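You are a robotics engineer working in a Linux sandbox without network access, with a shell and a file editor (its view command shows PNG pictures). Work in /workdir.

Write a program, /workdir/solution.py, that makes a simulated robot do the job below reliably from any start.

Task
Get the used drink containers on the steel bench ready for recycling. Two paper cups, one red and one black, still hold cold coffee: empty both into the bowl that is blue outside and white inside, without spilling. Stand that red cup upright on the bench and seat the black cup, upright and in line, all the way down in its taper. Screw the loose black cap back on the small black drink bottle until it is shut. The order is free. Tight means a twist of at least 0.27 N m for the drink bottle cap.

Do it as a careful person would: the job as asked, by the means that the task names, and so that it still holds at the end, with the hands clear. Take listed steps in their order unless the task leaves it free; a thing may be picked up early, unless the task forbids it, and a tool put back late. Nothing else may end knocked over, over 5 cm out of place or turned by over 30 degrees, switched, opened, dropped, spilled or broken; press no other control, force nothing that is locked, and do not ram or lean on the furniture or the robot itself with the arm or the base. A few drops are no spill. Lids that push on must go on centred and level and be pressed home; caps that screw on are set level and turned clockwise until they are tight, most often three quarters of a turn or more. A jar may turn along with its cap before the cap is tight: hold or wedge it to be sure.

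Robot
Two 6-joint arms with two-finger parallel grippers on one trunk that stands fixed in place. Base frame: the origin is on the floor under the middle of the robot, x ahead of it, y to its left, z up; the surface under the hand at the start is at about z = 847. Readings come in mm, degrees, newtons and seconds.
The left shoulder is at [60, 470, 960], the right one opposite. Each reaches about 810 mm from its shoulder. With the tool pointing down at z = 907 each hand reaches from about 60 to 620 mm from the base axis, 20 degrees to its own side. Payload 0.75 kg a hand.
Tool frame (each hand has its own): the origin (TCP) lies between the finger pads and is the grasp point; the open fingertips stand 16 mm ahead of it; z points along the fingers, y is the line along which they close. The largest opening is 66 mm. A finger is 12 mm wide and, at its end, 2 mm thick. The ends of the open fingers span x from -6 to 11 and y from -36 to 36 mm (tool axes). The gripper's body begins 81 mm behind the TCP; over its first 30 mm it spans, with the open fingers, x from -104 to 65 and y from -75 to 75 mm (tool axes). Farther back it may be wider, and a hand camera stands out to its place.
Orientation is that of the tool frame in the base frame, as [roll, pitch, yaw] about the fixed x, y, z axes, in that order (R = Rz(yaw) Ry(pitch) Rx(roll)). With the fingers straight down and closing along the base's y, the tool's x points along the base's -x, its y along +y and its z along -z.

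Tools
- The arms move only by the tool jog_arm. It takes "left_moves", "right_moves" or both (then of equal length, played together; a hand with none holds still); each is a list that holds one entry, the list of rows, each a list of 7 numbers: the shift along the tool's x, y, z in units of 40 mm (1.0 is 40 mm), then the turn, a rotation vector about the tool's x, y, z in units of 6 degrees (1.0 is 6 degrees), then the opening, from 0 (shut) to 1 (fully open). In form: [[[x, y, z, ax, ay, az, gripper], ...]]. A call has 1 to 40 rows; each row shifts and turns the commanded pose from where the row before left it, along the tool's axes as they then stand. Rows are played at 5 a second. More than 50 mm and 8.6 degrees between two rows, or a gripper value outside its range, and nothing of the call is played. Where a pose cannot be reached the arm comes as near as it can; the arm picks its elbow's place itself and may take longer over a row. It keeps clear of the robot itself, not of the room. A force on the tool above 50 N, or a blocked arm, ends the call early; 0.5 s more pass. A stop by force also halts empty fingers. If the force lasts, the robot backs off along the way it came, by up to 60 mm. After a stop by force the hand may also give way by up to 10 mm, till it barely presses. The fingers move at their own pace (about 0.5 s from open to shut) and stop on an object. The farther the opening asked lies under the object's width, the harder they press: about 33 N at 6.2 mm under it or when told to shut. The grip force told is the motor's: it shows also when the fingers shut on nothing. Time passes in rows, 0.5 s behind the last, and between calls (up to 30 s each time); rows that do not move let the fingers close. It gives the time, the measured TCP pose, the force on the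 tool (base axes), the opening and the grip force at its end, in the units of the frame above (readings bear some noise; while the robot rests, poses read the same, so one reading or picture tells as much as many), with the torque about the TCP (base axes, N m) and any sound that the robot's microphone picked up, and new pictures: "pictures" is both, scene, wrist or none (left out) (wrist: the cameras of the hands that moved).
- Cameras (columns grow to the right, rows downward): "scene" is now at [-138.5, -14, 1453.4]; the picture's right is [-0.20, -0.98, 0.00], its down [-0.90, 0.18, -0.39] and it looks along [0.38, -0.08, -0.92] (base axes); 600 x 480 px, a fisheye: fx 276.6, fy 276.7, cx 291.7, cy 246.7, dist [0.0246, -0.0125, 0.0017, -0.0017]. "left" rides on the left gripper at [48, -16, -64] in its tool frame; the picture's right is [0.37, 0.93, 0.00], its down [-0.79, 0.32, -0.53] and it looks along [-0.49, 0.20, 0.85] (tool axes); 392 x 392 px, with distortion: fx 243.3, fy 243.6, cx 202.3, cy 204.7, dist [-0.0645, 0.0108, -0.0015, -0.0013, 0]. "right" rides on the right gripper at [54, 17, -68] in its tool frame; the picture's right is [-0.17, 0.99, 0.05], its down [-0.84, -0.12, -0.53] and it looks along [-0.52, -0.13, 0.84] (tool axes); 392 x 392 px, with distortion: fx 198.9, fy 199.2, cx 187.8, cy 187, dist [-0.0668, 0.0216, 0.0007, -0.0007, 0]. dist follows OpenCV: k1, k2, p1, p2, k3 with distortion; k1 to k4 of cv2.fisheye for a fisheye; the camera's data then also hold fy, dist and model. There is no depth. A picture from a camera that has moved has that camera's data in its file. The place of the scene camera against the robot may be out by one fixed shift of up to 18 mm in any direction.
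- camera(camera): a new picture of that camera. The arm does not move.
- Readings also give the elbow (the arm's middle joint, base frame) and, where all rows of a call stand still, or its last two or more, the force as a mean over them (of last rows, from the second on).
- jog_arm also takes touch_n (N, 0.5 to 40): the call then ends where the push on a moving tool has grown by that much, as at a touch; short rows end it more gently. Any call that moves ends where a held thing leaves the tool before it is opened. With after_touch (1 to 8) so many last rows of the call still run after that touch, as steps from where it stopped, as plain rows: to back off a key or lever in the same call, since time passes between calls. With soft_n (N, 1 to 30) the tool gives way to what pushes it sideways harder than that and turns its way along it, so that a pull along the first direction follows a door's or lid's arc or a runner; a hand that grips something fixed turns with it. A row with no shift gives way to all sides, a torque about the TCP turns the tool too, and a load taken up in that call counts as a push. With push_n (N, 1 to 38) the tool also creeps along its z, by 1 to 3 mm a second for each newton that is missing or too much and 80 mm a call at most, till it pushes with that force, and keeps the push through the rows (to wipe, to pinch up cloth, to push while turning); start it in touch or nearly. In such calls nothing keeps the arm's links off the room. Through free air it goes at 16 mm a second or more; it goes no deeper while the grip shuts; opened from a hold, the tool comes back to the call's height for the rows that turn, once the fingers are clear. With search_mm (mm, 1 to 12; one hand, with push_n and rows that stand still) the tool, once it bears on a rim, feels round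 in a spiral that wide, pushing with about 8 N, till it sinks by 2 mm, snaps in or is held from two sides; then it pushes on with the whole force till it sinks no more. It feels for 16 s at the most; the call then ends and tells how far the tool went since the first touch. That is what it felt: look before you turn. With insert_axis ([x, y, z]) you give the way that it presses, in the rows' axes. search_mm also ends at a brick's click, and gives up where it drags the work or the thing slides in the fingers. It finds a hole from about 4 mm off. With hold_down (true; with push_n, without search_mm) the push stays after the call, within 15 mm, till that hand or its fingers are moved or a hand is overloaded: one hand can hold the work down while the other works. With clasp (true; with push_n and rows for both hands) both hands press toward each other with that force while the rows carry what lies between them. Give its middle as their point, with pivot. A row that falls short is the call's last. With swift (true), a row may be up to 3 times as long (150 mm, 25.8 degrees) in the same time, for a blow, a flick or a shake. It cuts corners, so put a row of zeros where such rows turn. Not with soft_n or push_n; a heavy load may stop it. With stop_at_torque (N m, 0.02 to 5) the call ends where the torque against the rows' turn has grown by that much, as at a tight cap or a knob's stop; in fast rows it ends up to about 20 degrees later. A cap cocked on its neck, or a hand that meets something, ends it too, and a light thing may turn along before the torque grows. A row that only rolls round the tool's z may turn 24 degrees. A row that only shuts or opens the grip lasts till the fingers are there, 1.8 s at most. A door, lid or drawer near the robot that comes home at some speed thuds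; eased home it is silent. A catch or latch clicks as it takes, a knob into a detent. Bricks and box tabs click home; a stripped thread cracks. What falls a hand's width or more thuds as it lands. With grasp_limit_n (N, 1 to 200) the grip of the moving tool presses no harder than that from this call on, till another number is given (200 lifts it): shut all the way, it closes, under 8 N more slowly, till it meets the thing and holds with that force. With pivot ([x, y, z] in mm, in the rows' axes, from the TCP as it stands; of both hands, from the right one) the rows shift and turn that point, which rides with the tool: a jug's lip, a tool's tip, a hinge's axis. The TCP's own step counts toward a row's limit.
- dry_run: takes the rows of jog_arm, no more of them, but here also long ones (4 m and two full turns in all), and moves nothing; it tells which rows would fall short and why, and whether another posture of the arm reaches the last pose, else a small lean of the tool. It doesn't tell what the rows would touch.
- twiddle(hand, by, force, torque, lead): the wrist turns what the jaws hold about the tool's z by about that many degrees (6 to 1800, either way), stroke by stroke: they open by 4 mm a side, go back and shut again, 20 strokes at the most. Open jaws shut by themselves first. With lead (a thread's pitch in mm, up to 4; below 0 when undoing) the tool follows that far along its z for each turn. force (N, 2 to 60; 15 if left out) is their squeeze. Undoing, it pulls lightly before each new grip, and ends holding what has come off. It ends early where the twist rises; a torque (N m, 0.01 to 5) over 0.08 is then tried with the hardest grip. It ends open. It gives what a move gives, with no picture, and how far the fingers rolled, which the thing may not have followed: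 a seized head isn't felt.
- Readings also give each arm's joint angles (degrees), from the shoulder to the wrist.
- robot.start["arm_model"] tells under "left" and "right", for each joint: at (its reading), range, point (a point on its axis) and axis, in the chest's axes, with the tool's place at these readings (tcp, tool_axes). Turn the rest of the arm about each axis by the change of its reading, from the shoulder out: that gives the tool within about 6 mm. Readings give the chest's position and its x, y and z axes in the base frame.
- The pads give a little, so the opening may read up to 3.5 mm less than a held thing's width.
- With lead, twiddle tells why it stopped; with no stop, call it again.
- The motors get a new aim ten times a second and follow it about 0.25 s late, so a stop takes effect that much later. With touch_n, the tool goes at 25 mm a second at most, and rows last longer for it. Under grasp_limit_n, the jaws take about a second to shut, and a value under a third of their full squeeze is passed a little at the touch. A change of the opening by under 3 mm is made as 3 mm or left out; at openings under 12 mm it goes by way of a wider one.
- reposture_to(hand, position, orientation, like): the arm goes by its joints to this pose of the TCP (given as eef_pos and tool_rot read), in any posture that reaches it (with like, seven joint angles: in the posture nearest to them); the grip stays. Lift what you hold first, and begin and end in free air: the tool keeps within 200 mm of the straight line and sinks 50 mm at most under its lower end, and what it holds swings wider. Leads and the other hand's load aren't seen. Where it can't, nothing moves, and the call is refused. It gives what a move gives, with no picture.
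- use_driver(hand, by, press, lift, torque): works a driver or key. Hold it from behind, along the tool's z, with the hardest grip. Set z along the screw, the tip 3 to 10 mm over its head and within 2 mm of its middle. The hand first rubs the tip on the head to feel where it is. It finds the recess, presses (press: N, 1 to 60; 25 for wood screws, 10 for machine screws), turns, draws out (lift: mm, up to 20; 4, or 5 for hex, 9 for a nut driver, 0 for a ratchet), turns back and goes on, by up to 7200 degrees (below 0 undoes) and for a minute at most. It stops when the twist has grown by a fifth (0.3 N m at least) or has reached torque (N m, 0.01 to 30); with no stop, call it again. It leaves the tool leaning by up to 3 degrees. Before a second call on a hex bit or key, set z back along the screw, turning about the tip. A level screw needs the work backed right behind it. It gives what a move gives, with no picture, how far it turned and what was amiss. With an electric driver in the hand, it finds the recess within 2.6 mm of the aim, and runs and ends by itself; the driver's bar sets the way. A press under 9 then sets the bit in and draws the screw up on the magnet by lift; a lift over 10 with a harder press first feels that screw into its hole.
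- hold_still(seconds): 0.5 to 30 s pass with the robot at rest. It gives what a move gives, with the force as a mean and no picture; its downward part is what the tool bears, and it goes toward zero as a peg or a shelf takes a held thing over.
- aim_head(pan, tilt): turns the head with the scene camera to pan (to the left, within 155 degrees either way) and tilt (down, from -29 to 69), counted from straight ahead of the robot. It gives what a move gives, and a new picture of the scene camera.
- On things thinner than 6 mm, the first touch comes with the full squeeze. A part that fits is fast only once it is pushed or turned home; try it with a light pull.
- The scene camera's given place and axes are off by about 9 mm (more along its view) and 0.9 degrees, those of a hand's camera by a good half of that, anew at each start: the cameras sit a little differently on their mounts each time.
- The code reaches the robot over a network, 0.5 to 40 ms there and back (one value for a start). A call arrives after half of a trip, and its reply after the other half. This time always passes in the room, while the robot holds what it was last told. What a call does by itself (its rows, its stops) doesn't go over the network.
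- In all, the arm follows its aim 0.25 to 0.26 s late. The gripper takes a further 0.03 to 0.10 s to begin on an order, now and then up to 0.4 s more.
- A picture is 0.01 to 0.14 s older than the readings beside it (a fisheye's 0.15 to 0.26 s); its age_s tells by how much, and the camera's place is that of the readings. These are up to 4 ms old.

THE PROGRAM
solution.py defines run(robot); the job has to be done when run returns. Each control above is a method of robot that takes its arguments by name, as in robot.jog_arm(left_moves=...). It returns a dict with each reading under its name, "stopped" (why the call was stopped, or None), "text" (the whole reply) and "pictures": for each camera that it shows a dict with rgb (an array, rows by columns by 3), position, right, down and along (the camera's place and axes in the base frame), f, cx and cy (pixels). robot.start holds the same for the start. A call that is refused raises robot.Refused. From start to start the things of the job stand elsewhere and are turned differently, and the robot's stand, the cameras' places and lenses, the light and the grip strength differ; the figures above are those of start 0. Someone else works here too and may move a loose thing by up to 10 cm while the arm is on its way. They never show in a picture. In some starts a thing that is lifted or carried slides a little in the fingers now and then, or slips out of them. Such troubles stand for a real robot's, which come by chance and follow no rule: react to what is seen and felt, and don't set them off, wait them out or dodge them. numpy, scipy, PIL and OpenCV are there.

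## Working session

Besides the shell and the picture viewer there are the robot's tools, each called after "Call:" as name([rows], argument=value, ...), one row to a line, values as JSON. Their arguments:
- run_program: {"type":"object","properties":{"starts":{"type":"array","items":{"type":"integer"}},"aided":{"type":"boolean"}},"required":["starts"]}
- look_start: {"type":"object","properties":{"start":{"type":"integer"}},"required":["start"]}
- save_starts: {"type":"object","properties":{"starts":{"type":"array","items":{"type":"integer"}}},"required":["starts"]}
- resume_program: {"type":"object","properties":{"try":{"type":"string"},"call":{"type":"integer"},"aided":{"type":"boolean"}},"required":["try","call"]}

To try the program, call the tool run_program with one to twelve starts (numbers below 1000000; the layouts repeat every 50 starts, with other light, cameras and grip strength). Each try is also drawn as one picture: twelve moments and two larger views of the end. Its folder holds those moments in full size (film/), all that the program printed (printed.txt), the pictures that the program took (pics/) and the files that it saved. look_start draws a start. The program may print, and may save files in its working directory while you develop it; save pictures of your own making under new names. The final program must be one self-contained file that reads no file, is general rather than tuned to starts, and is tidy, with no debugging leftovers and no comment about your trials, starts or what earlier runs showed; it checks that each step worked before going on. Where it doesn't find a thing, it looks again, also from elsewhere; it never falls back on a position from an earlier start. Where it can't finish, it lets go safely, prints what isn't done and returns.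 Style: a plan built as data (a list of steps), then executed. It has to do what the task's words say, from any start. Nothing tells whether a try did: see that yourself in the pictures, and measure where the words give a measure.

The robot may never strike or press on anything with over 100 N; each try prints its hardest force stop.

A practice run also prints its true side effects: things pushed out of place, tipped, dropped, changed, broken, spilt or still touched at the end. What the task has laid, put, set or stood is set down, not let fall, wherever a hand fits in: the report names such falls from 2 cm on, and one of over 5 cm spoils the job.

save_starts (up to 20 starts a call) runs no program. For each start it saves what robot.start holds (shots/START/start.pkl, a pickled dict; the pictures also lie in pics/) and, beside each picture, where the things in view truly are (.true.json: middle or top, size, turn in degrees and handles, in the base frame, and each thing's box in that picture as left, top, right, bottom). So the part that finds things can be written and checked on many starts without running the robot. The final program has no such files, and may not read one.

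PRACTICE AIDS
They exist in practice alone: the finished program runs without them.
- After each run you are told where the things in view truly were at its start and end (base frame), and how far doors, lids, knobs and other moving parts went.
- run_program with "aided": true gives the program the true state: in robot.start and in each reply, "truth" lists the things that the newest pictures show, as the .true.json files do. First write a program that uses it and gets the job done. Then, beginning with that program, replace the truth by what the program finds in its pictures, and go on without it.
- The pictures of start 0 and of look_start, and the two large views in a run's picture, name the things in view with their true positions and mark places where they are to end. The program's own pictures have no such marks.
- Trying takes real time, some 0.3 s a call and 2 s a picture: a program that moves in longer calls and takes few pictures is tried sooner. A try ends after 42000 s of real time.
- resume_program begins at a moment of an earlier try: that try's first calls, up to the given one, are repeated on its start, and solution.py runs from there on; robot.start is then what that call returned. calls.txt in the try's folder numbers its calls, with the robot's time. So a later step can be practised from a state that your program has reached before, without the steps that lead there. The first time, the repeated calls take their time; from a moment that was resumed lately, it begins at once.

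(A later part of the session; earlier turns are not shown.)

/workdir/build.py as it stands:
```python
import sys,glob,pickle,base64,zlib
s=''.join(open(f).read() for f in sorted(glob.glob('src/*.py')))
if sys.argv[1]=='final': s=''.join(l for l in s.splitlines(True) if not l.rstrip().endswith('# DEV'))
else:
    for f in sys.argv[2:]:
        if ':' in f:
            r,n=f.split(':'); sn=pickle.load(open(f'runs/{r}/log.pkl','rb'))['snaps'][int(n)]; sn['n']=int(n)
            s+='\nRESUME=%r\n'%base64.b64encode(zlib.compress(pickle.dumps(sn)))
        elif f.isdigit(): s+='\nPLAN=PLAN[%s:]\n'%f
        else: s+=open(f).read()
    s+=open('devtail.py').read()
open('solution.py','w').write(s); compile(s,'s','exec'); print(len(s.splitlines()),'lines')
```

```bash
cd /workdir && python3 build.py final; awk 'length>120' solution.py; grep -n "DEV\|trace\|open(\|pickle\|truth" solution.py; grep -n "#" solution.py; sed -n 1,330p solution.py
```

```text
1944 lines
663:        suits = suits or fit.agreement > 0.9 and np.trace(spread[:3, :3]) < 10 ** 2
33:# ---------------------------------------------------------------- geometry
110:# ---------------------------------------------------------------- the arms
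183:# ---------------------------------------------------------------- the things
254:# ---------------------------------------------------------------- pictures
478:# ---------------------------------------------------------------- what is known
799:# ---------------------------------------------------------------- planning ways
920:# ---------------------------------------------------------------- moving
1074:# ---------------------------------------------------------------- looking round
1204:# ---------------------------------------------------------------- taking and setting down
1461:# ---------------------------------------------------------------- the cups
1664:# ---------------------------------------------------------------- the bottle
1867:# ---------------------------------------------------------------- the plan
"""Empty two paper cups into a bowl, nest them, and screw the cap back on a drink bottle.

Every thing of the job is a solid of revolution with a dark outside, so it is found by fitting its
outline to the edges in a picture. One Kalman filter turns these sightings into the places of the
things and into the errors of the arms and the scene camera. PLAN, at the end, lists the steps.
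Lengths are in mm and angles in degrees, unless a name says otherwise.
"""
import contextlib
import copy
import functools
import itertools
from dataclasses import dataclass, replace

import cv2
import numpy as np
from scipy.spatial import ConvexHull
from scipy.spatial.transform import Rotation

HANDS = ("left", "right")
SIDE = {"left": 1.0, "right": -1.0}
OTHER = {"left": "right", "right": "left"}
X, Y, Z = np.eye(3)


class Trouble(Exception):
    """A step did not work out."""


def first(option):
    return option[0]


# ---------------------------------------------------------------- geometry

def unit(v):
    return v / (np.linalg.norm(v, axis=-1, keepdims=True) + 1e-12)


def turn(vector):
    """The rotation matrix of a rotation vector."""
    return cv2.Rodrigues(np.radians(np.asarray(vector, float)))[0]


def turn_vector(matrix):
    return np.degrees(cv2.Rodrigues(np.ascontiguousarray(matrix))[0].ravel())


def angle_between(a, b):
    return float(np.degrees(np.arccos(np.clip(unit(a) @ unit(b), -1, 1))))


def swing(a, b):
    """The shortest rotation that takes direction a to direction b."""
    return turn(unit(np.cross(a, b)) * angle_between(a, b))


def heading_of(v):
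    return float(np.degrees(np.arctan2(v[1], v[0])))


def flat(v):
    return np.asarray(v) * [1, 1, 0]


def grid(*axes):
    return np.stack(np.meshgrid(*axes, indexing="ij"), -1).reshape(-1, len(axes)).astype(float)


@dataclass
class Pose:
    p: np.ndarray
    R: np.ndarray

    def __matmul__(self, other):
        return Pose(self.p + self.R @ other.p, self.R @ other.R)

    def __call__(self, points):
        return np.asarray(points) @ self.R.T + self.p

    @property
    def axis(self):
        return self.R[:, 2]

    def inverse(self):
        return Pose(-self.p @ self.R, self.R.T)

    def shifted(self, by):
        return Pose(self.p + by, self.R)

    def turned(self, rotation, about):
        return Pose(about + rotation @ (self.p - about), rotation @ self.R)

    def toward(self, other, part):
        return Pose(self.p + part * (other.p - self.p), self.R @ turn(part * turn_vector(self.R.T @ other.R)))

    def apart(self, other):
        """Distance and angle to another pose."""
        return np.linalg.norm(other.p - self.p), np.linalg.norm(turn_vector(self.R.T @ other.R))


def upright(p):
    return Pose(np.asarray(p, float), np.eye(3))


def tool_axes(heading, pitch):
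    """Fingers along the heading and pitched below the level, with the hand's camera underneath."""
    return turn(Z * heading) @ turn(Y * (90 + pitch))


# ---------------------------------------------------------------- the arms

UPPER_ARM, FOREARM, WRIST_TO_TCP = np.array([59.55, 0, 300]), 300.0, 199.7
FULL_GAP = 66.0
FINGERTIP = 16.0
FINGER_BALLS = 10


def shoulder(hand):
    return np.array([60, 470 * SIDE[hand], 960])


def links(hand, q):
    """Elbow, wrist and tool pose for six joint angles."""
    about = -SIDE[hand] * Z
    R = turn(about * q[0]) @ turn(Y * q[1])
    elbow = shoulder(hand) + R @ UPPER_ARM
    R = R @ turn(Y * q[2])
    wrist = elbow + FOREARM * R[:, 2]
    R = R @ turn(about * q[3]) @ turn(Y * q[4]) @ turn(about * q[5])
    return elbow, wrist, Pose(wrist + WRIST_TO_TCP * R[:, 2], R)


def solve_joints(hand, pose):
    """Joint angles for a tool pose, with the elbow up and a positive wrist bend; None if out of reach."""
    w = pose.p - WRIST_TO_TCP * pose.axis - shoulder(hand)
    upper, span = np.linalg.norm(UPPER_ARM), np.linalg.norm(w)
    cosine = (span ** 2 - upper ** 2 - FOREARM ** 2) / (2 * upper * FOREARM)
    if abs(cosine) > 1:
        return None
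    knee, crank = np.arccos(cosine), np.arctan2(UPPER_ARM[0], UPPER_ARM[2])
    lean = np.arccos(w[2] / span) - np.arctan2(FOREARM * np.sin(knee), upper + FOREARM * cosine)
    waist, lift, elbow = heading_of(w), np.degrees(lean - crank), np.degrees(knee + crank)
    M = (turn(Z * waist) @ turn(Y * (lift + elbow))).T @ pose.R
    side = -SIDE[hand]
    return np.array([side * waist, lift, elbow, side * heading_of(M[:, 2]), angle_between(M[:, 2], Z),
                     side * heading_of([-M[2, 0], M[2, 1]])])


def hand_balls(hand, gap):
    """Balls (x, y, z, radius) that fill a hand, in the tool frame; the first FINGER_BALLS of them are the fingers."""
    own = [(3, side * (gap / 2 + 2 + 0.25 * back), FINGERTIP - back, 3.5 + 0.22 * back)
           for side in (-1, 1) for back in (5, 15, 28, 45, 65)]
    own += [(x, y, z, 22) for x, y, z in grid((-14, 14), (-55, -28, 0, 28, 55), (-101, -130))]
    own += [(50, -16 * SIDE[hand], -80, 23), (-48, 0, -108, 32), (-76, 0, -108, 32), (0, 0, -165, 40)]
    return np.array(own)


def arm_balls(hand, elbow, wrist, tool, gap):
    own = hand_balls(hand, gap)
    limbs = np.vstack([np.linspace(wrist, elbow, 8), np.linspace(elbow, shoulder(hand), 8)])
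    return np.vstack([np.column_stack([tool(own[:, :3]), own[:, 3]]), np.column_stack([limbs, np.full(16, 36)])])


def finger_corners(gap, side, backs):
    """Corners of a finger's cross sections, so far behind its tip, in the tool frame."""
    return np.array([(x, side * (gap / 2 + y), FINGERTIP - b) for b in backs
                     for x in (-1.4 - 0.35 * b, 8.2 + 0.212 * b) for y in (0.095 * b, 2.7 + 0.411 * b)])


def finger_edges(gap):
    """Points and tangents along the fingers' outline as the hand's camera sees it, in the tool frame."""
    lines = (((-1.42, 0, FINGERTIP), (-0.35, 0.095, -1), np.linspace(3, 50, 16), 1),
             ((-1.42, 0, FINGERTIP), (1, 0, 0), np.linspace(2, 7.7, 6), -1),
             ((8.21, 2.68, FINGERTIP), (0.212, 0.411, -1), np.linspace(3, 26, 12), -1))
    points, tangents = [], []
    for side, (start, way, steps, sense) in itertools.product((-1, 1), lines):
        mirror = np.array([1, side, 1])
        points.append((start + Y * gap / 2 + np.outer(steps, way)) * mirror)
        tangents.append(np.tile(unit(way * mirror) * sense * side, (len(steps), 1)))
    return np.vstack(points), np.vstack(tangents)


# ---------------------------------------------------------------- the things

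@dataclass
class Shape:
    """A solid of revolution that stands on its origin. Its outside is dark in one colour channel."""
    profile: tuple
    channel: int
    light_inside: bool
    steepest_view: float
    mirrored_under: float = -90.0
    vagueness: float = 1.0
    gives: tuple = (0.0,)
    swings: tuple = (-24, -12, 12, 24)

    def __post_init__(self):
        self.radii, self.heights = np.array(self.profile, float).T
        self.radius, self.height = self.radii.max(), self.heights[-1]
        self.middle = Z * self.height / 2

    def radius_at(self, height):
        return np.interp(height, self.heights, self.radii)

    def surface(self, height, radians):
        height, radians = np.broadcast_arrays(height, radians)
        r = self.radius_at(height)
        return np.stack([r * np.cos(radians), r * np.sin(radians), height], -1)

    def discs(self):
        """Slices (0, 0, height, radius) from foot to top."""
        heights = np.linspace(0, self.height, int(self.height / 8) + 2)
        return np.column_stack([0 * heights, 0 * heights, heights, self.radius_at(heights)])

    def rings(self, around=12):
        return self.surface(*grid(self.heights, np.arange(around) * 2 * np.pi / around).T)

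    def outline(self, eye, count):
        """Points and tangents round the part of the dark outside that is seen from eye."""
        slopes = np.diff(self.radii) / np.diff(self.heights)
        seen = (self.radii[:-1] + slopes * (eye[2] - self.heights[:-1])) / (np.hypot(*eye[:2]) + 1e-9)
        below, above = (0 if self.light_inside else np.pi * face for face in (eye[2] < 0, eye[2] > self.height))
        corners = np.repeat(np.r_[below, np.arccos(np.clip(seen, -1, 1)), above], 2)[1:-1]
        fine = np.linspace(0, len(corners) - 1, 8 * len(corners) - 7)
        spread, height = (np.interp(fine, np.arange(len(corners)), v) for v in (corners, np.repeat(self.heights, 2)))
        facing = np.arctan2(eye[1], eye[0])
        rays = unit(self.surface(height, facing + spread) - eye)
        run = np.r_[0, np.cumsum(np.linalg.norm(np.diff(rays, axis=0), axis=1))]

        def at(parts):
            where = np.abs(parts) * run[-1]
            return self.surface(np.interp(where, run, height), facing + np.sign(parts) * np.interp(where, run, spread))

        parts = (np.arange(count) + 0.5) * 2 / count - 1
        return at(parts), unit(at(parts + 0.2 / count) - at(parts - 0.2 / count))


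RED, GREEN, BLUE = range(3)
THIN_WALLED = (0.0, 0.04, 0.08, 0.11, 0.14)
CUP = Shape(((19.0, 0), (28.1, 56.1)), channel=GREEN, light_inside=True, steepest_view=66, gives=THIN_WALLED)
BOWL = Shape(((29, 0), (47, 16), (62, 35), (70.8, 52), (73.5, 67.6)),
             channel=RED, light_inside=True, steepest_view=54, vagueness=3.0)
BOTTLE = Shape(((20.5, 0), (23.5, 5), (23.4, 50), (21.9, 100), (22.6, 117), (18.3, 135), (11.3, 150), (10.9, 162)),
               channel=GREEN, light_inside=False, steepest_view=84, gives=THIN_WALLED, swings=(0,))
CAP = Shape(((14.8, 0), (15.0, 11.5)), channel=GREEN, light_inside=False, steepest_view=90, mirrored_under=24)
MOUTH = replace(CAP, profile=((11.25, 0), (11.25, 0.5)))
SEATED_CAP, NESTED_CUP = 155.0, 27.0
CAPPED_BOTTLE = replace(BOTTLE, profile=BOTTLE.profile[:-1] + ((14.8, 153.5), (15.0, 165)))
CUP_STACK = replace(CUP, profile=((19.0, 0), (27.0, 49), (25.6, 67), (CUP.radius, CUP.height + NESTED_CUP)),
                    vagueness=3.0)
SHAPES = {"bowl": BOWL, "bottle": BOTTLE, "red cup": CUP, "black cup": CUP, "cap": CAP}


# ---------------------------------------------------------------- pictures

class View:
    """One picture with its lens and the arms' readings. Points are given in the camera's frame."""

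    def __init__(self, camera, data, readings):
        self.camera, self.data, self.readings = camera, data, readings
        self.planes = [np.ascontiguousarray(data["rgb"][:, :, c], np.float32) for c in range(3)]
        self.size = np.array(self.planes[0].shape[::-1])
        u, _, vt = np.linalg.svd(np.column_stack([data["right"], data["down"], data["along"]]))
        self.told = Pose(np.array(data["position"], float), u @ vt)

    def pixels(self, points):
        d = self.data
        k = d["dist"]
        off_axis = np.hypot(points[..., 0], points[..., 1]) + 1e-9
        way = points[..., :2] / off_axis[..., None]
        angle = np.arctan2(off_axis, points[..., 2])
        if d["model"] == "fisheye":
            xy = way * (angle * np.polyval([k[3], k[2], k[1], k[0], 1], np.minimum(angle, 1.5) ** 2))[..., None]
        else:
            xy = way * np.tan(np.minimum(angle, 1.35))[..., None]
            x, y = xy[..., 0], xy[..., 1]
            rr = np.minimum(x * x + y * y, 3.0)
            xy = xy * np.polyval([k[4], k[1], k[0], 1], rr)[..., None] + np.stack(
                [2 * k[2] * x * y + k[3] * (rr + 2 * x * x), k[2] * (rr + 2 * y * y) + 2 * k[3] * x * y], -1)
        return xy * [d["f"], d["fy"]] + [d["cx"], d["cy"]]

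    def normals(self, points, tangents):
        along = unit(self.pixels(points + 0.1 * tangents) - self.pixels(points))
        return np.stack([-along[:, 1], along[:, 0]], -1)

    def scale(self, point):
        """Pixels to the mm at a point."""
        return self.data["f"] / np.linalg.norm(point)

    def plain(self):
        """1 where the picture has no edges."""
        shade = np.log(cv2.GaussianBlur(sum(self.planes) / 3, (0, 0), 1.0) + 10)
        return (cv2.morphologyEx(shade, cv2.MORPH_GRADIENT, np.ones((3, 3))) < 0.085).astype(np.float32)

    def wirework(self, mask):
        """1 on the largest patch that is dense with thin bright lines."""
        ridges = cv2.morphologyEx(np.log(np.min(self.planes, axis=0) + 40), cv2.MORPH_TOPHAT, np.ones((5, 5)))
        dense = cv2.blur(mask * (np.minimum(ridges, 0.2) - 0.063), (15, 15)) > 1e-4
        disc = cv2.getStructuringElement(cv2.MORPH_ELLIPSE, (13, 13))
        dense = cv2.morphologyEx(np.uint8(dense), cv2.MORPH_OPEN, disc)
        patches, _ = cv2.findContours(dense, cv2.RETR_EXTERNAL, cv2.CHAIN_APPROX_SIMPLE)
        largest = [cv2.convexHull(patch) for patch in sorted(patches, key=cv2.contourArea)[-1:]]
        return cv2.fillPoly(np.zeros_like(mask), largest, 1)

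    def open_mask(self, solids=(), balls=()):
        """1 where the picture isn't covered by one of these convex solids and balls."""
        mask = np.zeros(self.size[::-1], np.uint8)
        mask[3:-3, 3:-3] = 1
        for centre, radius in balls:
            if angle_between(centre, Z) < 70:
                cv2.circle(mask, self.pixels(centre).astype(int).tolist(), int(radius * self.scale(centre)), 0, -1)
        for corners in solids:
            ahead = corners[corners[:, 2] > 3]
            if len(ahead) > 2:
                hull = cv2.convexHull(np.round(self.pixels(ahead)).astype(np.int32))
                cv2.fillConvexPoly(mask, hull, 0)
                cv2.polylines(mask, [hull], True, 0, 1 if self.camera == "scene" else 6)
        return mask.astype(np.float32)


def sample(plane, pixels):
    where = pixels.reshape(-1, pixels.shape[-2], 2).astype(np.float32)
    return cv2.remap(plane, where, None, cv2.INTER_LINEAR, borderMode=cv2.BORDER_REPLICATE).reshape(pixels.shape[:-1])


def contrast(plane, pixels, normals, apart):
    """From -1 to 1: how much lighter it is outside an outline than inside."""
    outside, inside = (sample(plane, pixels + s * apart * normals) + 10 for s in (1, -1))
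    return np.clip(np.log(outside / inside) / 0.45, -1, 1)
```

Call:
run_program(starts=[40,41,42,43,44,45,46,47,48,49], aided=false)

```text
start 40: the program ran to its end; ended at 477 s after 290 calls; force stops 0; side effects: none; picture: runs/055_start40/film.png
truly, at the start (base frame, mm): used paper cup middle [369.0, -64.0, 875.0], turned 37.0 degrees; used bowl middle [530.0, 72.0, 879.0], turned -167.0 degrees; steel bench top top [651.0, 483.0, 845.0], turned -85.0 degrees; used paper cup middle [453.0, 217.0, 875.0], turned -86.0 degrees; empty drink bottle middle [543.0, -239.0, 926.0], turned 51.0 degrees; drink bottle cap middle [478.0, -125.0, 851.0], turned -116.0 degrees; used fork middle [526.0, 328.0, 856.0], turned -84.0 degrees; used teaspoon middle [592.0, 381.0, 853.0], turned -90.0 degrees
truly, at the end (base frame, mm): used paper cup middle [369.0, 1.0, 875.0], turned 51.0 degrees; used bowl middle [530.0, 72.0, 879.0], turned -167.0 degrees; steel bench top top [651.0, 483.0, 845.0], turned -85.0 degrees; used paper cup middle [369.0, 1.0, 902.0], turned 11.0 degrees; empty drink bottle middle [557.0, -251.0, 926.0], turned 10.0 degrees; drink bottle cap middle [557.0, -251.0, 1005.0], turned 129.0 degrees; used fork middle [526.0, 328.0, 856.0], turned -84.0 degrees; used teaspoon middle [592.0, 381.0, 853.0], turned -90.0 degrees
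truly, parts that move: steel bench drawer slides from 0 (shut) to 605 (open) mm: 0 at the start, 0 to 0 on the way, 0 at the end
All steps are done.

start 41: the program ran to its end; ended at 415 s after 263 calls; force stops 0; side effects: none; picture: runs/055_start41/film.png
truly, at the start (base frame, mm): used paper cup middle [405.0, 14.0, 877.0], turned -132.0 degrees; used bowl middle [551.0, 5.0, 881.0], turned -16.0 degrees; steel bench top top [629.0, 524.0, 847.0], turned -86.0 degrees; used paper cup middle [445.0, 211.0, 877.0], turned 70.0 degrees; empty drink bottle middle [460.0, -140.0, 928.0], turned 80.0 degrees; drink bottle cap middle [426.0, -70.0, 853.0], turned -113.0 degrees
truly, at the end (base frame, mm): used paper cup middle [381.0, 49.0, 877.0], turned 121.0 degrees; used bowl middle [551.0, 5.0, 881.0], turned -16.0 degrees; steel bench top top [629.0, 524.0, 847.0], turned -86.0 degrees; used paper cup middle [381.0, 49.0, 904.0], turned 54.0 degrees; empty drink bottle middle [407.0, -160.0, 928.0], turned 67.0 degrees; drink bottle cap middle [407.0, -160.0, 1007.0], turned -137.0 degrees; used fork middle [520.0, 386.0, 858.0], turned -68.0 degrees
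truly, parts that move: steel bench drawer slides from 0 (shut) to 605 (open) mm: 0 at the start, 0 to 0 on the way, 0 at the end
All steps are done.

start 42: the program ran to its end; ended at 453 s after 252 calls; force stops 0; side effects: none; picture: runs/055_start42/film.png
truly, at the start (base frame, mm): used paper cup middle [375.0, 110.0, 869.0], turned 176.0 degrees; used bowl middle [608.0, 43.0, 874.0], turned -75.0 degrees; steel bench top top [645.0, 484.0, 840.0], turned -89.0 degrees; used paper cup middle [463.0, 240.0, 869.0], turned -61.0 degrees; empty drink bottle middle [545.0, -176.0, 921.0], turned 139.0 degrees; drink bottle cap middle [413.0, -100.0, 846.0], turned -101.0 degrees
truly, at the end (base frame, mm): used paper cup middle [373.0, 108.0, 869.0], turned -176.0 degrees; used bowl middle [608.0, 43.0, 874.0], turned -75.0 degrees; steel bench top top [645.0, 484.0, 840.0], turned -89.0 degrees; used paper cup middle [373.0, 108.0, 897.0], turned -71.0 degrees; empty drink bottle middle [449.0, -159.0, 921.0], turned 74.0 degrees; drink bottle cap middle [449.0, -159.0, 999.0], turned 117.0 degrees; used fork middle [568.0, 406.0, 851.0], turned -111.0 degrees
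truly, parts that move: steel bench drawer slides from 0 (shut) to 605 (open) mm: 0 at the start, 0 to 0 on the way, 0 at the end; pump bottle of dish soap pump slides from 0 (shut) to 13 (open) mm: -0 at the start, -0 to -0 on the way, -0 at the end; dryer start button slides from 0 (shut) to 4 (open) mm: -0 at the start, -0 to -0 on the way, -0 at the end
All steps are done.

start 43: the program ran to its end; ended at 479 s after 300 calls; force stops 0; side effects: none; picture: runs/055_start43/film.png
truly, at the start (base frame, mm): used paper cup middle [413.0, -68.0, 870.0], turned -163.0 degrees; used bowl middle [602.0, -8.0, 875.0], turned -99.0 degrees; steel bench top top [637.0, 447.0, 841.0], turned -83.0 degrees; used paper cup middle [505.0, 121.0, 870.0], turned -107.0 degrees; empty drink bottle middle [672.0, -128.0, 922.0], turned 29.0 degrees; drink bottle cap middle [481.0, -164.0, 847.0], turned -62.0 degrees; used fork middle [534.0, 297.0, 852.0], turned -53.0 degrees
truly, at the end (base frame, mm): used paper cup middle [386.0, -34.0, 870.0], turned -152.0 degrees; used bowl middle [602.0, -8.0, 875.0], turned -99.0 degrees; steel bench top top [637.0, 447.0, 841.0], turned -83.0 degrees; used paper cup middle [386.0, -34.0, 898.0], turned -114.0 degrees; empty drink bottle middle [671.0, -140.0, 922.0], turned -23.0 degrees; used fork middle [534.0, 297.0, 852.0], turned -53.0 degrees
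truly, parts that move: steel bench drawer slides from 0 (shut) to 605 (open) mm: 0 at the start, 0 to 0 on the way, 0 at the end; dryer start button slides from 0 (shut) to 4 (open) mm: -0 at the start, -0 to -0 on the way, -0 at the end
All steps are done.

start 44: the program ran to its end; ended at 578 s after 348 calls; force stops 0; side effects: none; picture: runs/055_start44/film.png
truly, at the start (base frame, mm): used paper cup middle [342.0, -59.0, 887.0], turned 92.0 degrees; used bowl middle [519.0, 26.0, 892.0], turned 90.0 degrees; steel bench top top [636.0, 387.0, 858.0], turned -94.0 degrees; used paper cup middle [321.0, 27.0, 887.0], turned -43.0 degrees; empty drink bottle middle [560.0, -227.0, 939.0], turned 32.0 degrees; drink bottle cap middle [354.0, -172.0, 864.0], turned -121.0 degrees; used fork middle [519.0, 301.0, 869.0], turned -62.0 degrees; used teaspoon middle [570.0, 337.0, 865.0], turned -42.0 degrees
truly, at the end (base frame, mm): used paper cup middle [359.0, -97.0, 887.0], turned -40.0 degrees; used bowl middle [519.0, 26.0, 892.0], turned 90.0 degrees; steel bench top top [636.0, 387.0, 858.0], turned -94.0 degrees; used paper cup middle [359.0, -97.0, 915.0], turned -67.0 degrees; empty drink bottle middle [566.0, -227.0, 939.0], turned -41.0 degrees; drink bottle cap middle [566.0, -227.0, 1017.0], turned 145.0 degrees; used fork middle [519.0, 301.0, 869.0], turned -62.0 degrees; used teaspoon middle [570.0, 337.0, 865.0], turned -42.0 degrees
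truly, parts that move: steel bench drawer slides from 0 (shut) to 605 (open) mm: 0 at the start, 0 to 0 on the way, 0 at the end; dryer start button slides from 0 (shut) to 4 (open) mm: -0 at the start, -0 to -0 on the way, -0 at the end
Trying to put the black cup in the red one: the black cup didn't go into the red one
All steps are done.

start 45: the program ran to its end; ended at 419 s after 249 calls; force stops 0; side effects: none; picture: runs/055_start45/film.png
truly, at the start (base frame, mm): used paper cup middle [334.0, 7.0, 880.0], turned 12.0 degrees; used bowl middle [445.0, 116.0, 885.0], turned 178.0 degrees; steel bench top top [625.0, 457.0, 851.0], turned -85.0 degrees; used paper cup middle [320.0, 146.0, 880.0], turned -161.0 degrees; empty drink bottle middle [434.0, -233.0, 932.0], turned 101.0 degrees; drink bottle cap middle [431.0, -155.0, 857.0], turned -127.0 degrees; used fork middle [495.0, 304.0, 861.0], turned -76.0 degrees
truly, at the end (base frame, mm): used paper cup middle [334.0, 7.0, 880.0], turned 10.0 degrees; used bowl middle [445.0, 116.0, 885.0], turned 178.0 degrees; steel bench top top [625.0, 457.0, 851.0], turned -85.0 degrees; used paper cup middle [334.0, 7.0, 908.0], turned -175.0 degrees; empty drink bottle middle [376.0, -223.0, 932.0], turned -156.0 degrees; drink bottle cap middle [376.0, -223.0, 1010.0], turned -131.0 degrees; used fork middle [495.0, 304.0, 861.0], turned -76.0 degrees
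truly, parts that move: steel bench drawer slides from 0 (shut) to 605 (open) mm: 0 at the start, 0 to 0 on the way, 0 at the end
All steps are done.

start 46: the program ran to its end; ended at 503 s after 296 calls; force stops 0; side effects: none; picture: runs/055_start46/film.png
truly, at the start (base frame, mm): used paper cup middle [434.0, -163.0, 878.0], turned -82.0 degrees; used bowl middle [500.0, 32.0, 882.0], turned 22.0 degrees; steel bench top top [653.0, 373.0, 848.0], turned -93.0 degrees; used paper cup middle [308.0, 168.0, 878.0], turned 104.0 degrees; empty drink bottle middle [363.0, -308.0, 929.0], turned 33.0 degrees; drink bottle cap middle [376.0, -201.0, 854.0], turned -82.0 degrees; used fork middle [491.0, 238.0, 859.0], turned -54.0 degrees
truly, at the end (base frame, mm): used paper cup middle [323.0, -2.0, 878.0], turned 48.0 degrees; used bowl middle [500.0, 32.0, 882.0], turned 22.0 degrees; steel bench top top [653.0, 373.0, 848.0], turned -93.0 degrees; used paper cup middle [324.0, -2.0, 905.0], turned 82.0 degrees; empty drink bottle middle [376.0, -304.0, 929.0], turned -100.0 degrees; drink bottle cap middle [376.0, -304.0, 1008.0], turned 0.0 degrees; used fork middle [491.0, 238.0, 859.0], turned -54.0 degrees
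truly, parts that move: steel bench drawer slides from 0 (shut) to 605 (open) mm: 0 at the start, 0 to 0 on the way, 0 at the end
All steps are done.

start 47: the program ran to its end; ended at 511 s after 285 calls; force stops 0; side effects: none; picture: runs/055_start47/film.png
truly, at the start (base frame, mm): used paper cup middle [331.0, 61.0, 884.0], turned -105.0 degrees; used bowl middle [558.0, 11.0, 889.0], turned 20.0 degrees; steel bench top top [622.0, 521.0, 855.0], turned -86.0 degrees; used paper cup middle [439.0, 49.0, 884.0], turned -153.0 degrees; empty drink bottle middle [614.0, -240.0, 936.0], turned -119.0 degrees; drink bottle cap middle [411.0, -84.0, 861.0], turned -133.0 degrees
truly, at the end (base frame, mm): used paper cup middle [331.0, 125.0, 884.0], turned 141.0 degrees; used bowl middle [558.0, 11.0, 889.0], turned 20.0 degrees; steel bench top top [622.0, 521.0, 855.0], turned -86.0 degrees; used paper cup middle [331.0, 125.0, 912.0], turned 103.0 degrees; empty drink bottle middle [609.0, -221.0, 936.0], turned -26.0 degrees; used fork middle [546.0, 374.0, 866.0], turned -105.0 degrees; drink bottle cap middle [609.0, -221.0, 1014.0], turned -78.0 degrees
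truly, parts that move: steel bench drawer slides from 0 (shut) to 605 (open) mm: 0 at the start, 0 to 0 on the way, 0 at the end; dryer start button slides from 0 (shut) to 4 (open) mm: -0 at the start, -0 to -0 on the way, -0 at the end
All steps are done.

start 48: the program ran to its end; ended at 434 s after 264 calls; force stops 0; side effects: none; picture: runs/055_start48/film.png
truly, at the start (base frame, mm): used paper cup middle [328.0, 52.0, 877.0], turned -31.0 degrees; used bowl middle [487.0, 58.0, 882.0], turned -9.0 degrees; steel bench top top [630.0, 496.0, 848.0], turned -88.0 degrees; used paper cup middle [394.0, 204.0, 877.0], turned -172.0 degrees; empty drink bottle middle [347.0, -97.0, 929.0], turned -147.0 degrees; used fork middle [460.0, 407.0, 859.0], turned -90.0 degrees; used teaspoon middle [522.0, 393.0, 855.0], turned -76.0 degrees; drink bottle cap middle [411.0, -111.0, 854.0], turned -119.0 degrees
truly, at the end (base frame, mm): used paper cup middle [328.0, 53.0, 877.0], turned -31.0 degrees; used bowl middle [487.0, 58.0, 882.0], turned -9.0 degrees; steel bench top top [630.0, 496.0, 848.0], turned -88.0 degrees; used paper cup middle [328.0, 53.0, 905.0], turned 177.0 degrees; empty drink bottle middle [347.0, -94.0, 929.0], turned -173.0 degrees; used fork middle [460.0, 407.0, 859.0], turned -90.0 degrees; used teaspoon middle [522.0, 393.0, 855.0], turned -76.0 degrees; drink bottle cap middle [347.0, -94.0, 1007.0], turned -33.0 degrees
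truly, parts that move: steel bench drawer slides from 0 (shut) to 605 (open) mm: 0 at the start, 0 to 0 on the way, 0 at the end
All steps are done.

start 49: the program ran to its end; ended at 509 s after 314 calls; force stops 0; side effects: none; picture: runs/055_start49/film.png
truly, at the start (base frame, mm): used paper cup middle [326.0, -61.0, 883.0], turned 165.0 degrees; used bowl middle [535.0, 77.0, 888.0], turned -65.0 degrees; steel bench top top [669.0, 463.0, 854.0], turned -92.0 degrees; used paper cup middle [531.0, 245.0, 883.0], turned -64.0 degrees; empty drink bottle middle [541.0, -64.0, 935.0], turned 2.0 degrees; drink bottle cap middle [400.0, -125.0, 860.0], turned -104.0 degrees
truly, at the end (base frame, mm): used paper cup middle [352.0, 21.0, 883.0], turned -98.0 degrees; used bowl middle [535.0, 77.0, 888.0], turned -65.0 degrees; steel bench top top [669.0, 463.0, 854.0], turned -92.0 degrees; used paper cup middle [352.0, 21.0, 910.0], turned -89.0 degrees; empty drink bottle middle [537.0, -80.0, 935.0], turned -151.0 degrees; used fork middle [536.0, 421.0, 865.0], turned -117.0 degrees
truly, parts that move: steel bench drawer slides from 0 (shut) to 605 (open) mm: 0 at the start, 0 to 0 on the way, 0 at the end; pump bottle of dish soap pump slides from 0 (shut) to 13 (open) mm: -0 at the start, -0 to -0 on the way, -0 at the end
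All steps are done.
```

```bash
cd /workdir; cp solution.py solution_final.py; ls runs/055_start43; tail -n 45 runs/055_start43/calls.txt | cut -c1-260; ls runs/055_start43/pics | tail -12; cat runs/055_start44/printed.txt | cut -c1-200 | tail -5
```

```text
calls.txt
film
film.png
pics
printed.txt
solution.py
256 411.9 s jog_arm
257 413.4 s jog_arm
258 415.0 s jog_arm
259 417.1 s jog_arm
260 422.9 s jog_arm
261 423.7 s reposture_to
262 427.5 s jog_arm
263 428.3 s reposture_to
264 428.3 s camera
265 431.6 s jog_arm
266 436.9 s jog_arm
267 436.9 s camera
268 438.5 s jog_arm
269 438.5 s camera
270 441.2 s jog_arm
271 441.9 s jog_arm
272 441.9 s camera
273 444.5 s jog_arm
274 444.6 s camera
275 445.4 s jog_arm
276 446.2 s jog_arm
277 446.9 s jog_arm
278 447.7 s jog_arm
279 448.4 s jog_arm
280 450.3 s jog_arm
281 451.9 s jog_arm
282 451.9 s camera
283 452.0 s camera
284 461.7 s jog_arm
285 464.5 s jog_arm
286 464.5 s camera
287 464.6 s camera
288 465.6 s jog_arm
289 466.4 s jog_arm
290 467.2 s jog_arm
291 467.9 s jog_arm
292 468.8 s jog_arm
293 469.6 s jog_arm
294 470.3 s jog_arm
295 471.5 s jog_arm
296 473.6 s jog_arm
297 473.6 s camera
298 478.5 s jog_arm
299 479.3 s reposture_to
300 479.3 s camera
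314_right.json
314_right.png
315_scene.json
315_scene.png
318_right.json
318_right.png
319_scene.json
319_scene.png
329_right.json
329_right.png
332_scene.json
332_scene.png
Trying to put the black cup in the red one: the black cup didn't go into the red one
All steps are done.
```

```bash
cd /workdir && python3 - <<'EOF'
from PIL import Image, ImageDraw
import glob
o=Image.new('RGB',(1440,5*390))
for i,s in enumerate(range(40,50)):
    f=sorted(glob.glob(f'runs/055_start{s}/film/*.png'))[-1]
    im=Image.open(f).convert('RGB')
    c=im.crop((200,195,440,325)).resize((720,390),Image.LANCZOS)
    ImageDraw.Draw(c).text((5,5),str(s),fill=(255,255,0))
    o.paste(c,(720*(i%2),390*(i//2)))
print(im.size)
o.save('tmp/final_ends.png')
EOF
```

```text
(640, 400)
```

View /workdir/tmp/final_ends.png

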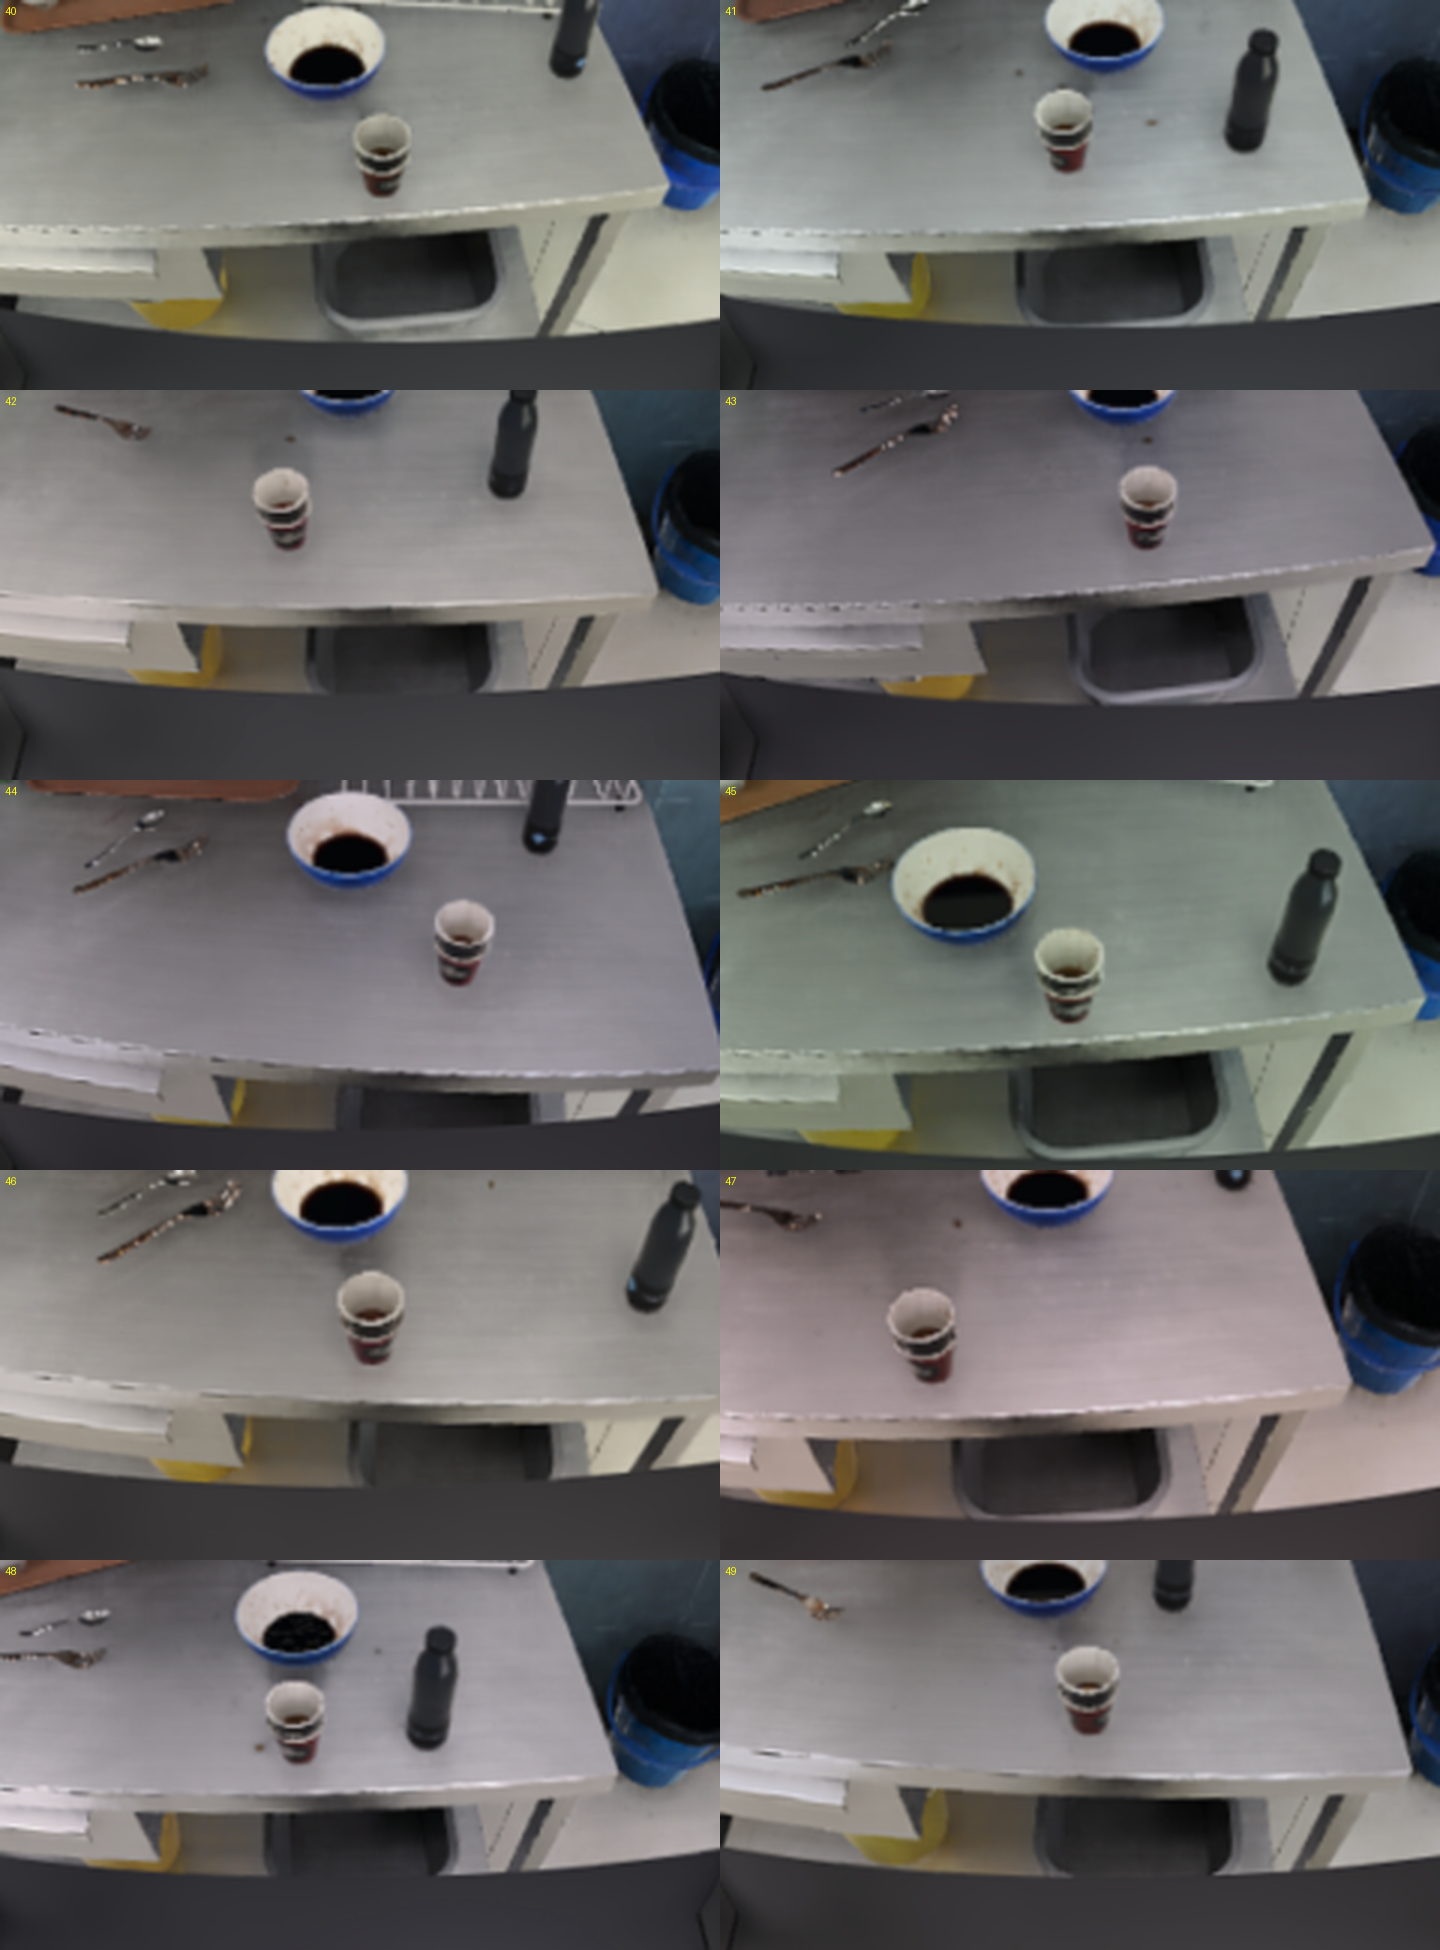

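```bash
cd /workdir && python3 - <<'EOF'
from PIL import Image, ImageDraw
import glob, os
def sheet(items, cols, size, out):
    o=Image.new('RGB',(cols*size[0],-(-len(items)//cols)*size[1]))
    for i,(f,box) in enumerate(items):
        im=Image.open(f).convert('RGB')
        c=(im.crop(box) if box else im).resize(size,Image.LANCZOS)
        ImageDraw.Draw(c).text((5,5),f.split('/')[1][4:]+' '+os.path.basename(f),fill=(255,255,0))
        o.paste(c,(size[0]*(i%cols),size[1]*(i//cols)))
    o.save(out)
it=[]
for s in (43,49):
    P=sorted(glob.glob(f'runs/055_start{s}/pics/*.png'))
    it+=[(f,None) for f in [p for p in P if 'scene' not in p][-3:]]+[([p for p in P if 'scene' in p][-1],(270,170,390,290))]
sheet(it,4,(392,392),'tmp/final_caps.png')
it=[]
for s in (41,42,43,46,47,48):
    P=sorted(glob.glob(f'runs/055_start{s}/pics/*scene.png'))
    P=[p for p in P if not os.path.basename(p).startswith('000')]
    it+=[(P[0],(210,210,410,330)),(P[-1],(210,210,410,330))]
sheet(it,4,(400,240),'tmp/final_spots.png')
print(' '.join(os.path.basename(p)[:-4] for p in sorted(glob.glob('runs/055_start44/pics/*.png'))))
EOF
sed -n '/^def nest_cups/,/^# ----/p' solution.py
```

```text
000_left 000_right 000_scene 003_scene 005_left 008_left 010_left 015_right 018_right 020_right 024_scene 028_right 030_right 036_right 047_right 053_right 056_right 059_right 060_scene 067_right 070_scene 072_right 073_scene 082_right 085_scene 086_scene 089_left 092_left 099_left 105_left 110_left 114_left 116_left 117_scene 122_left 126_left 128_left 129_scene 133_left 135_scene 137_left 138_scene 145_left 148_scene 151_right 153_right 157_right 160_right 164_right 168_right 170_right 171_scene 182_right 187_right 190_right 193_right 199_right 209_right 212_scene 215_right 218_right 223_right 226_right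 230_right 231_scene 234_right 235_scene 243_right 246_scene 249_right 250_scene 252_right 254_right 256_right 261_right 266_left 268_left 273_left 283_left 286_right 288_right 290_right 346_scene 349_right 351_right 354_right 356_right 361_right 362_scene 364_right 365_scene 374_right 377_scene
def nest_cups(rig):
    """Lower the black cup into the red one, and leave it there."""
    world = rig.world

    def best_nester(place):
        return cheapest((cost + cheapest(ways_to_nest(world, hand, grip, place))[0], hand, grip)
                        for cost, hand, grip in takes)

    def plan(grip, place):
        cost, heading = best_reached(arm, ways_to_nest(world, hand, grip, place),
                                     lambda heading: nesting_poses(grip, place, heading)[0])
        if cost == np.inf:
            raise Trouble(f"the {hand} hand can't get over the red cup")
        return nesting_poses(grip, place, heading)

    hand = world.carrier("black cup")
    if not hand:
        rig.locate("red cup", "black cup")
        takes = [(reach_cost(world, hand, "black cup", grip), hand, grip) for hand in HANDS for grip in CUP_GRIPS]
        carry_out(rig, *plan_shift(rig, world, "red cup", lambda place: best_nester(place)[0]))
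        _, hand, grip = best_nester(world.place("red cup"))
        take(rig, hand, "black cup", grip)
    arm = rig.arms[hand]
    over, inside, _ = carry_over(rig, hand, "red cup", plan, bearings=(55, -45, 0))
    arm.move_to(over)
    arm.slide(inside)
    if (arm.pose @ check_grip(rig, hand, around=False)).p[2] > world.bench + CUP.height - 8:
        arm.slide(arm.pose.shifted(Z * 20))
        raise Trouble("the black cup didn't go into the red one")
    world.shapes["red cup"] = CUP_STACK
    world.loosen("red cup", 3.0)
    let_go(rig, hand)


def press_cup_home(rig):
    """Take the upper cup by its rim, push it down until the fingers slide, and measure how it sits."""
    world = rig.world
    if "red cup" not in world.standing:
        rig.locate("red cup")
    _, hand, grip = cheapest((reach_cost(world, hand, "red cup", grip)
                              + np.linalg.norm(rig.arms[hand].pose.p - world.place("red cup")) / 100, hand, grip)
                             for hand in HANDS for grip in PRESSING_GRIPS)
    arm = rig.arms[hand]
    close_on(rig, hand, "red cup", grip)
    lower_to_touch(arm, arm.pose, 4)
    let_go(rig, hand)
    view = rig.picture(hand)
    spacing = world.rim_spacing(view) if rig.study(view).get("red cup") else np.inf
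    if spacing > NESTED_CUP + 4:
        raise Trouble("the black cup isn't seen to sit right down in the red one")
    rig.park(hand)


# ---------------------------------------------------------------- the bottle
```

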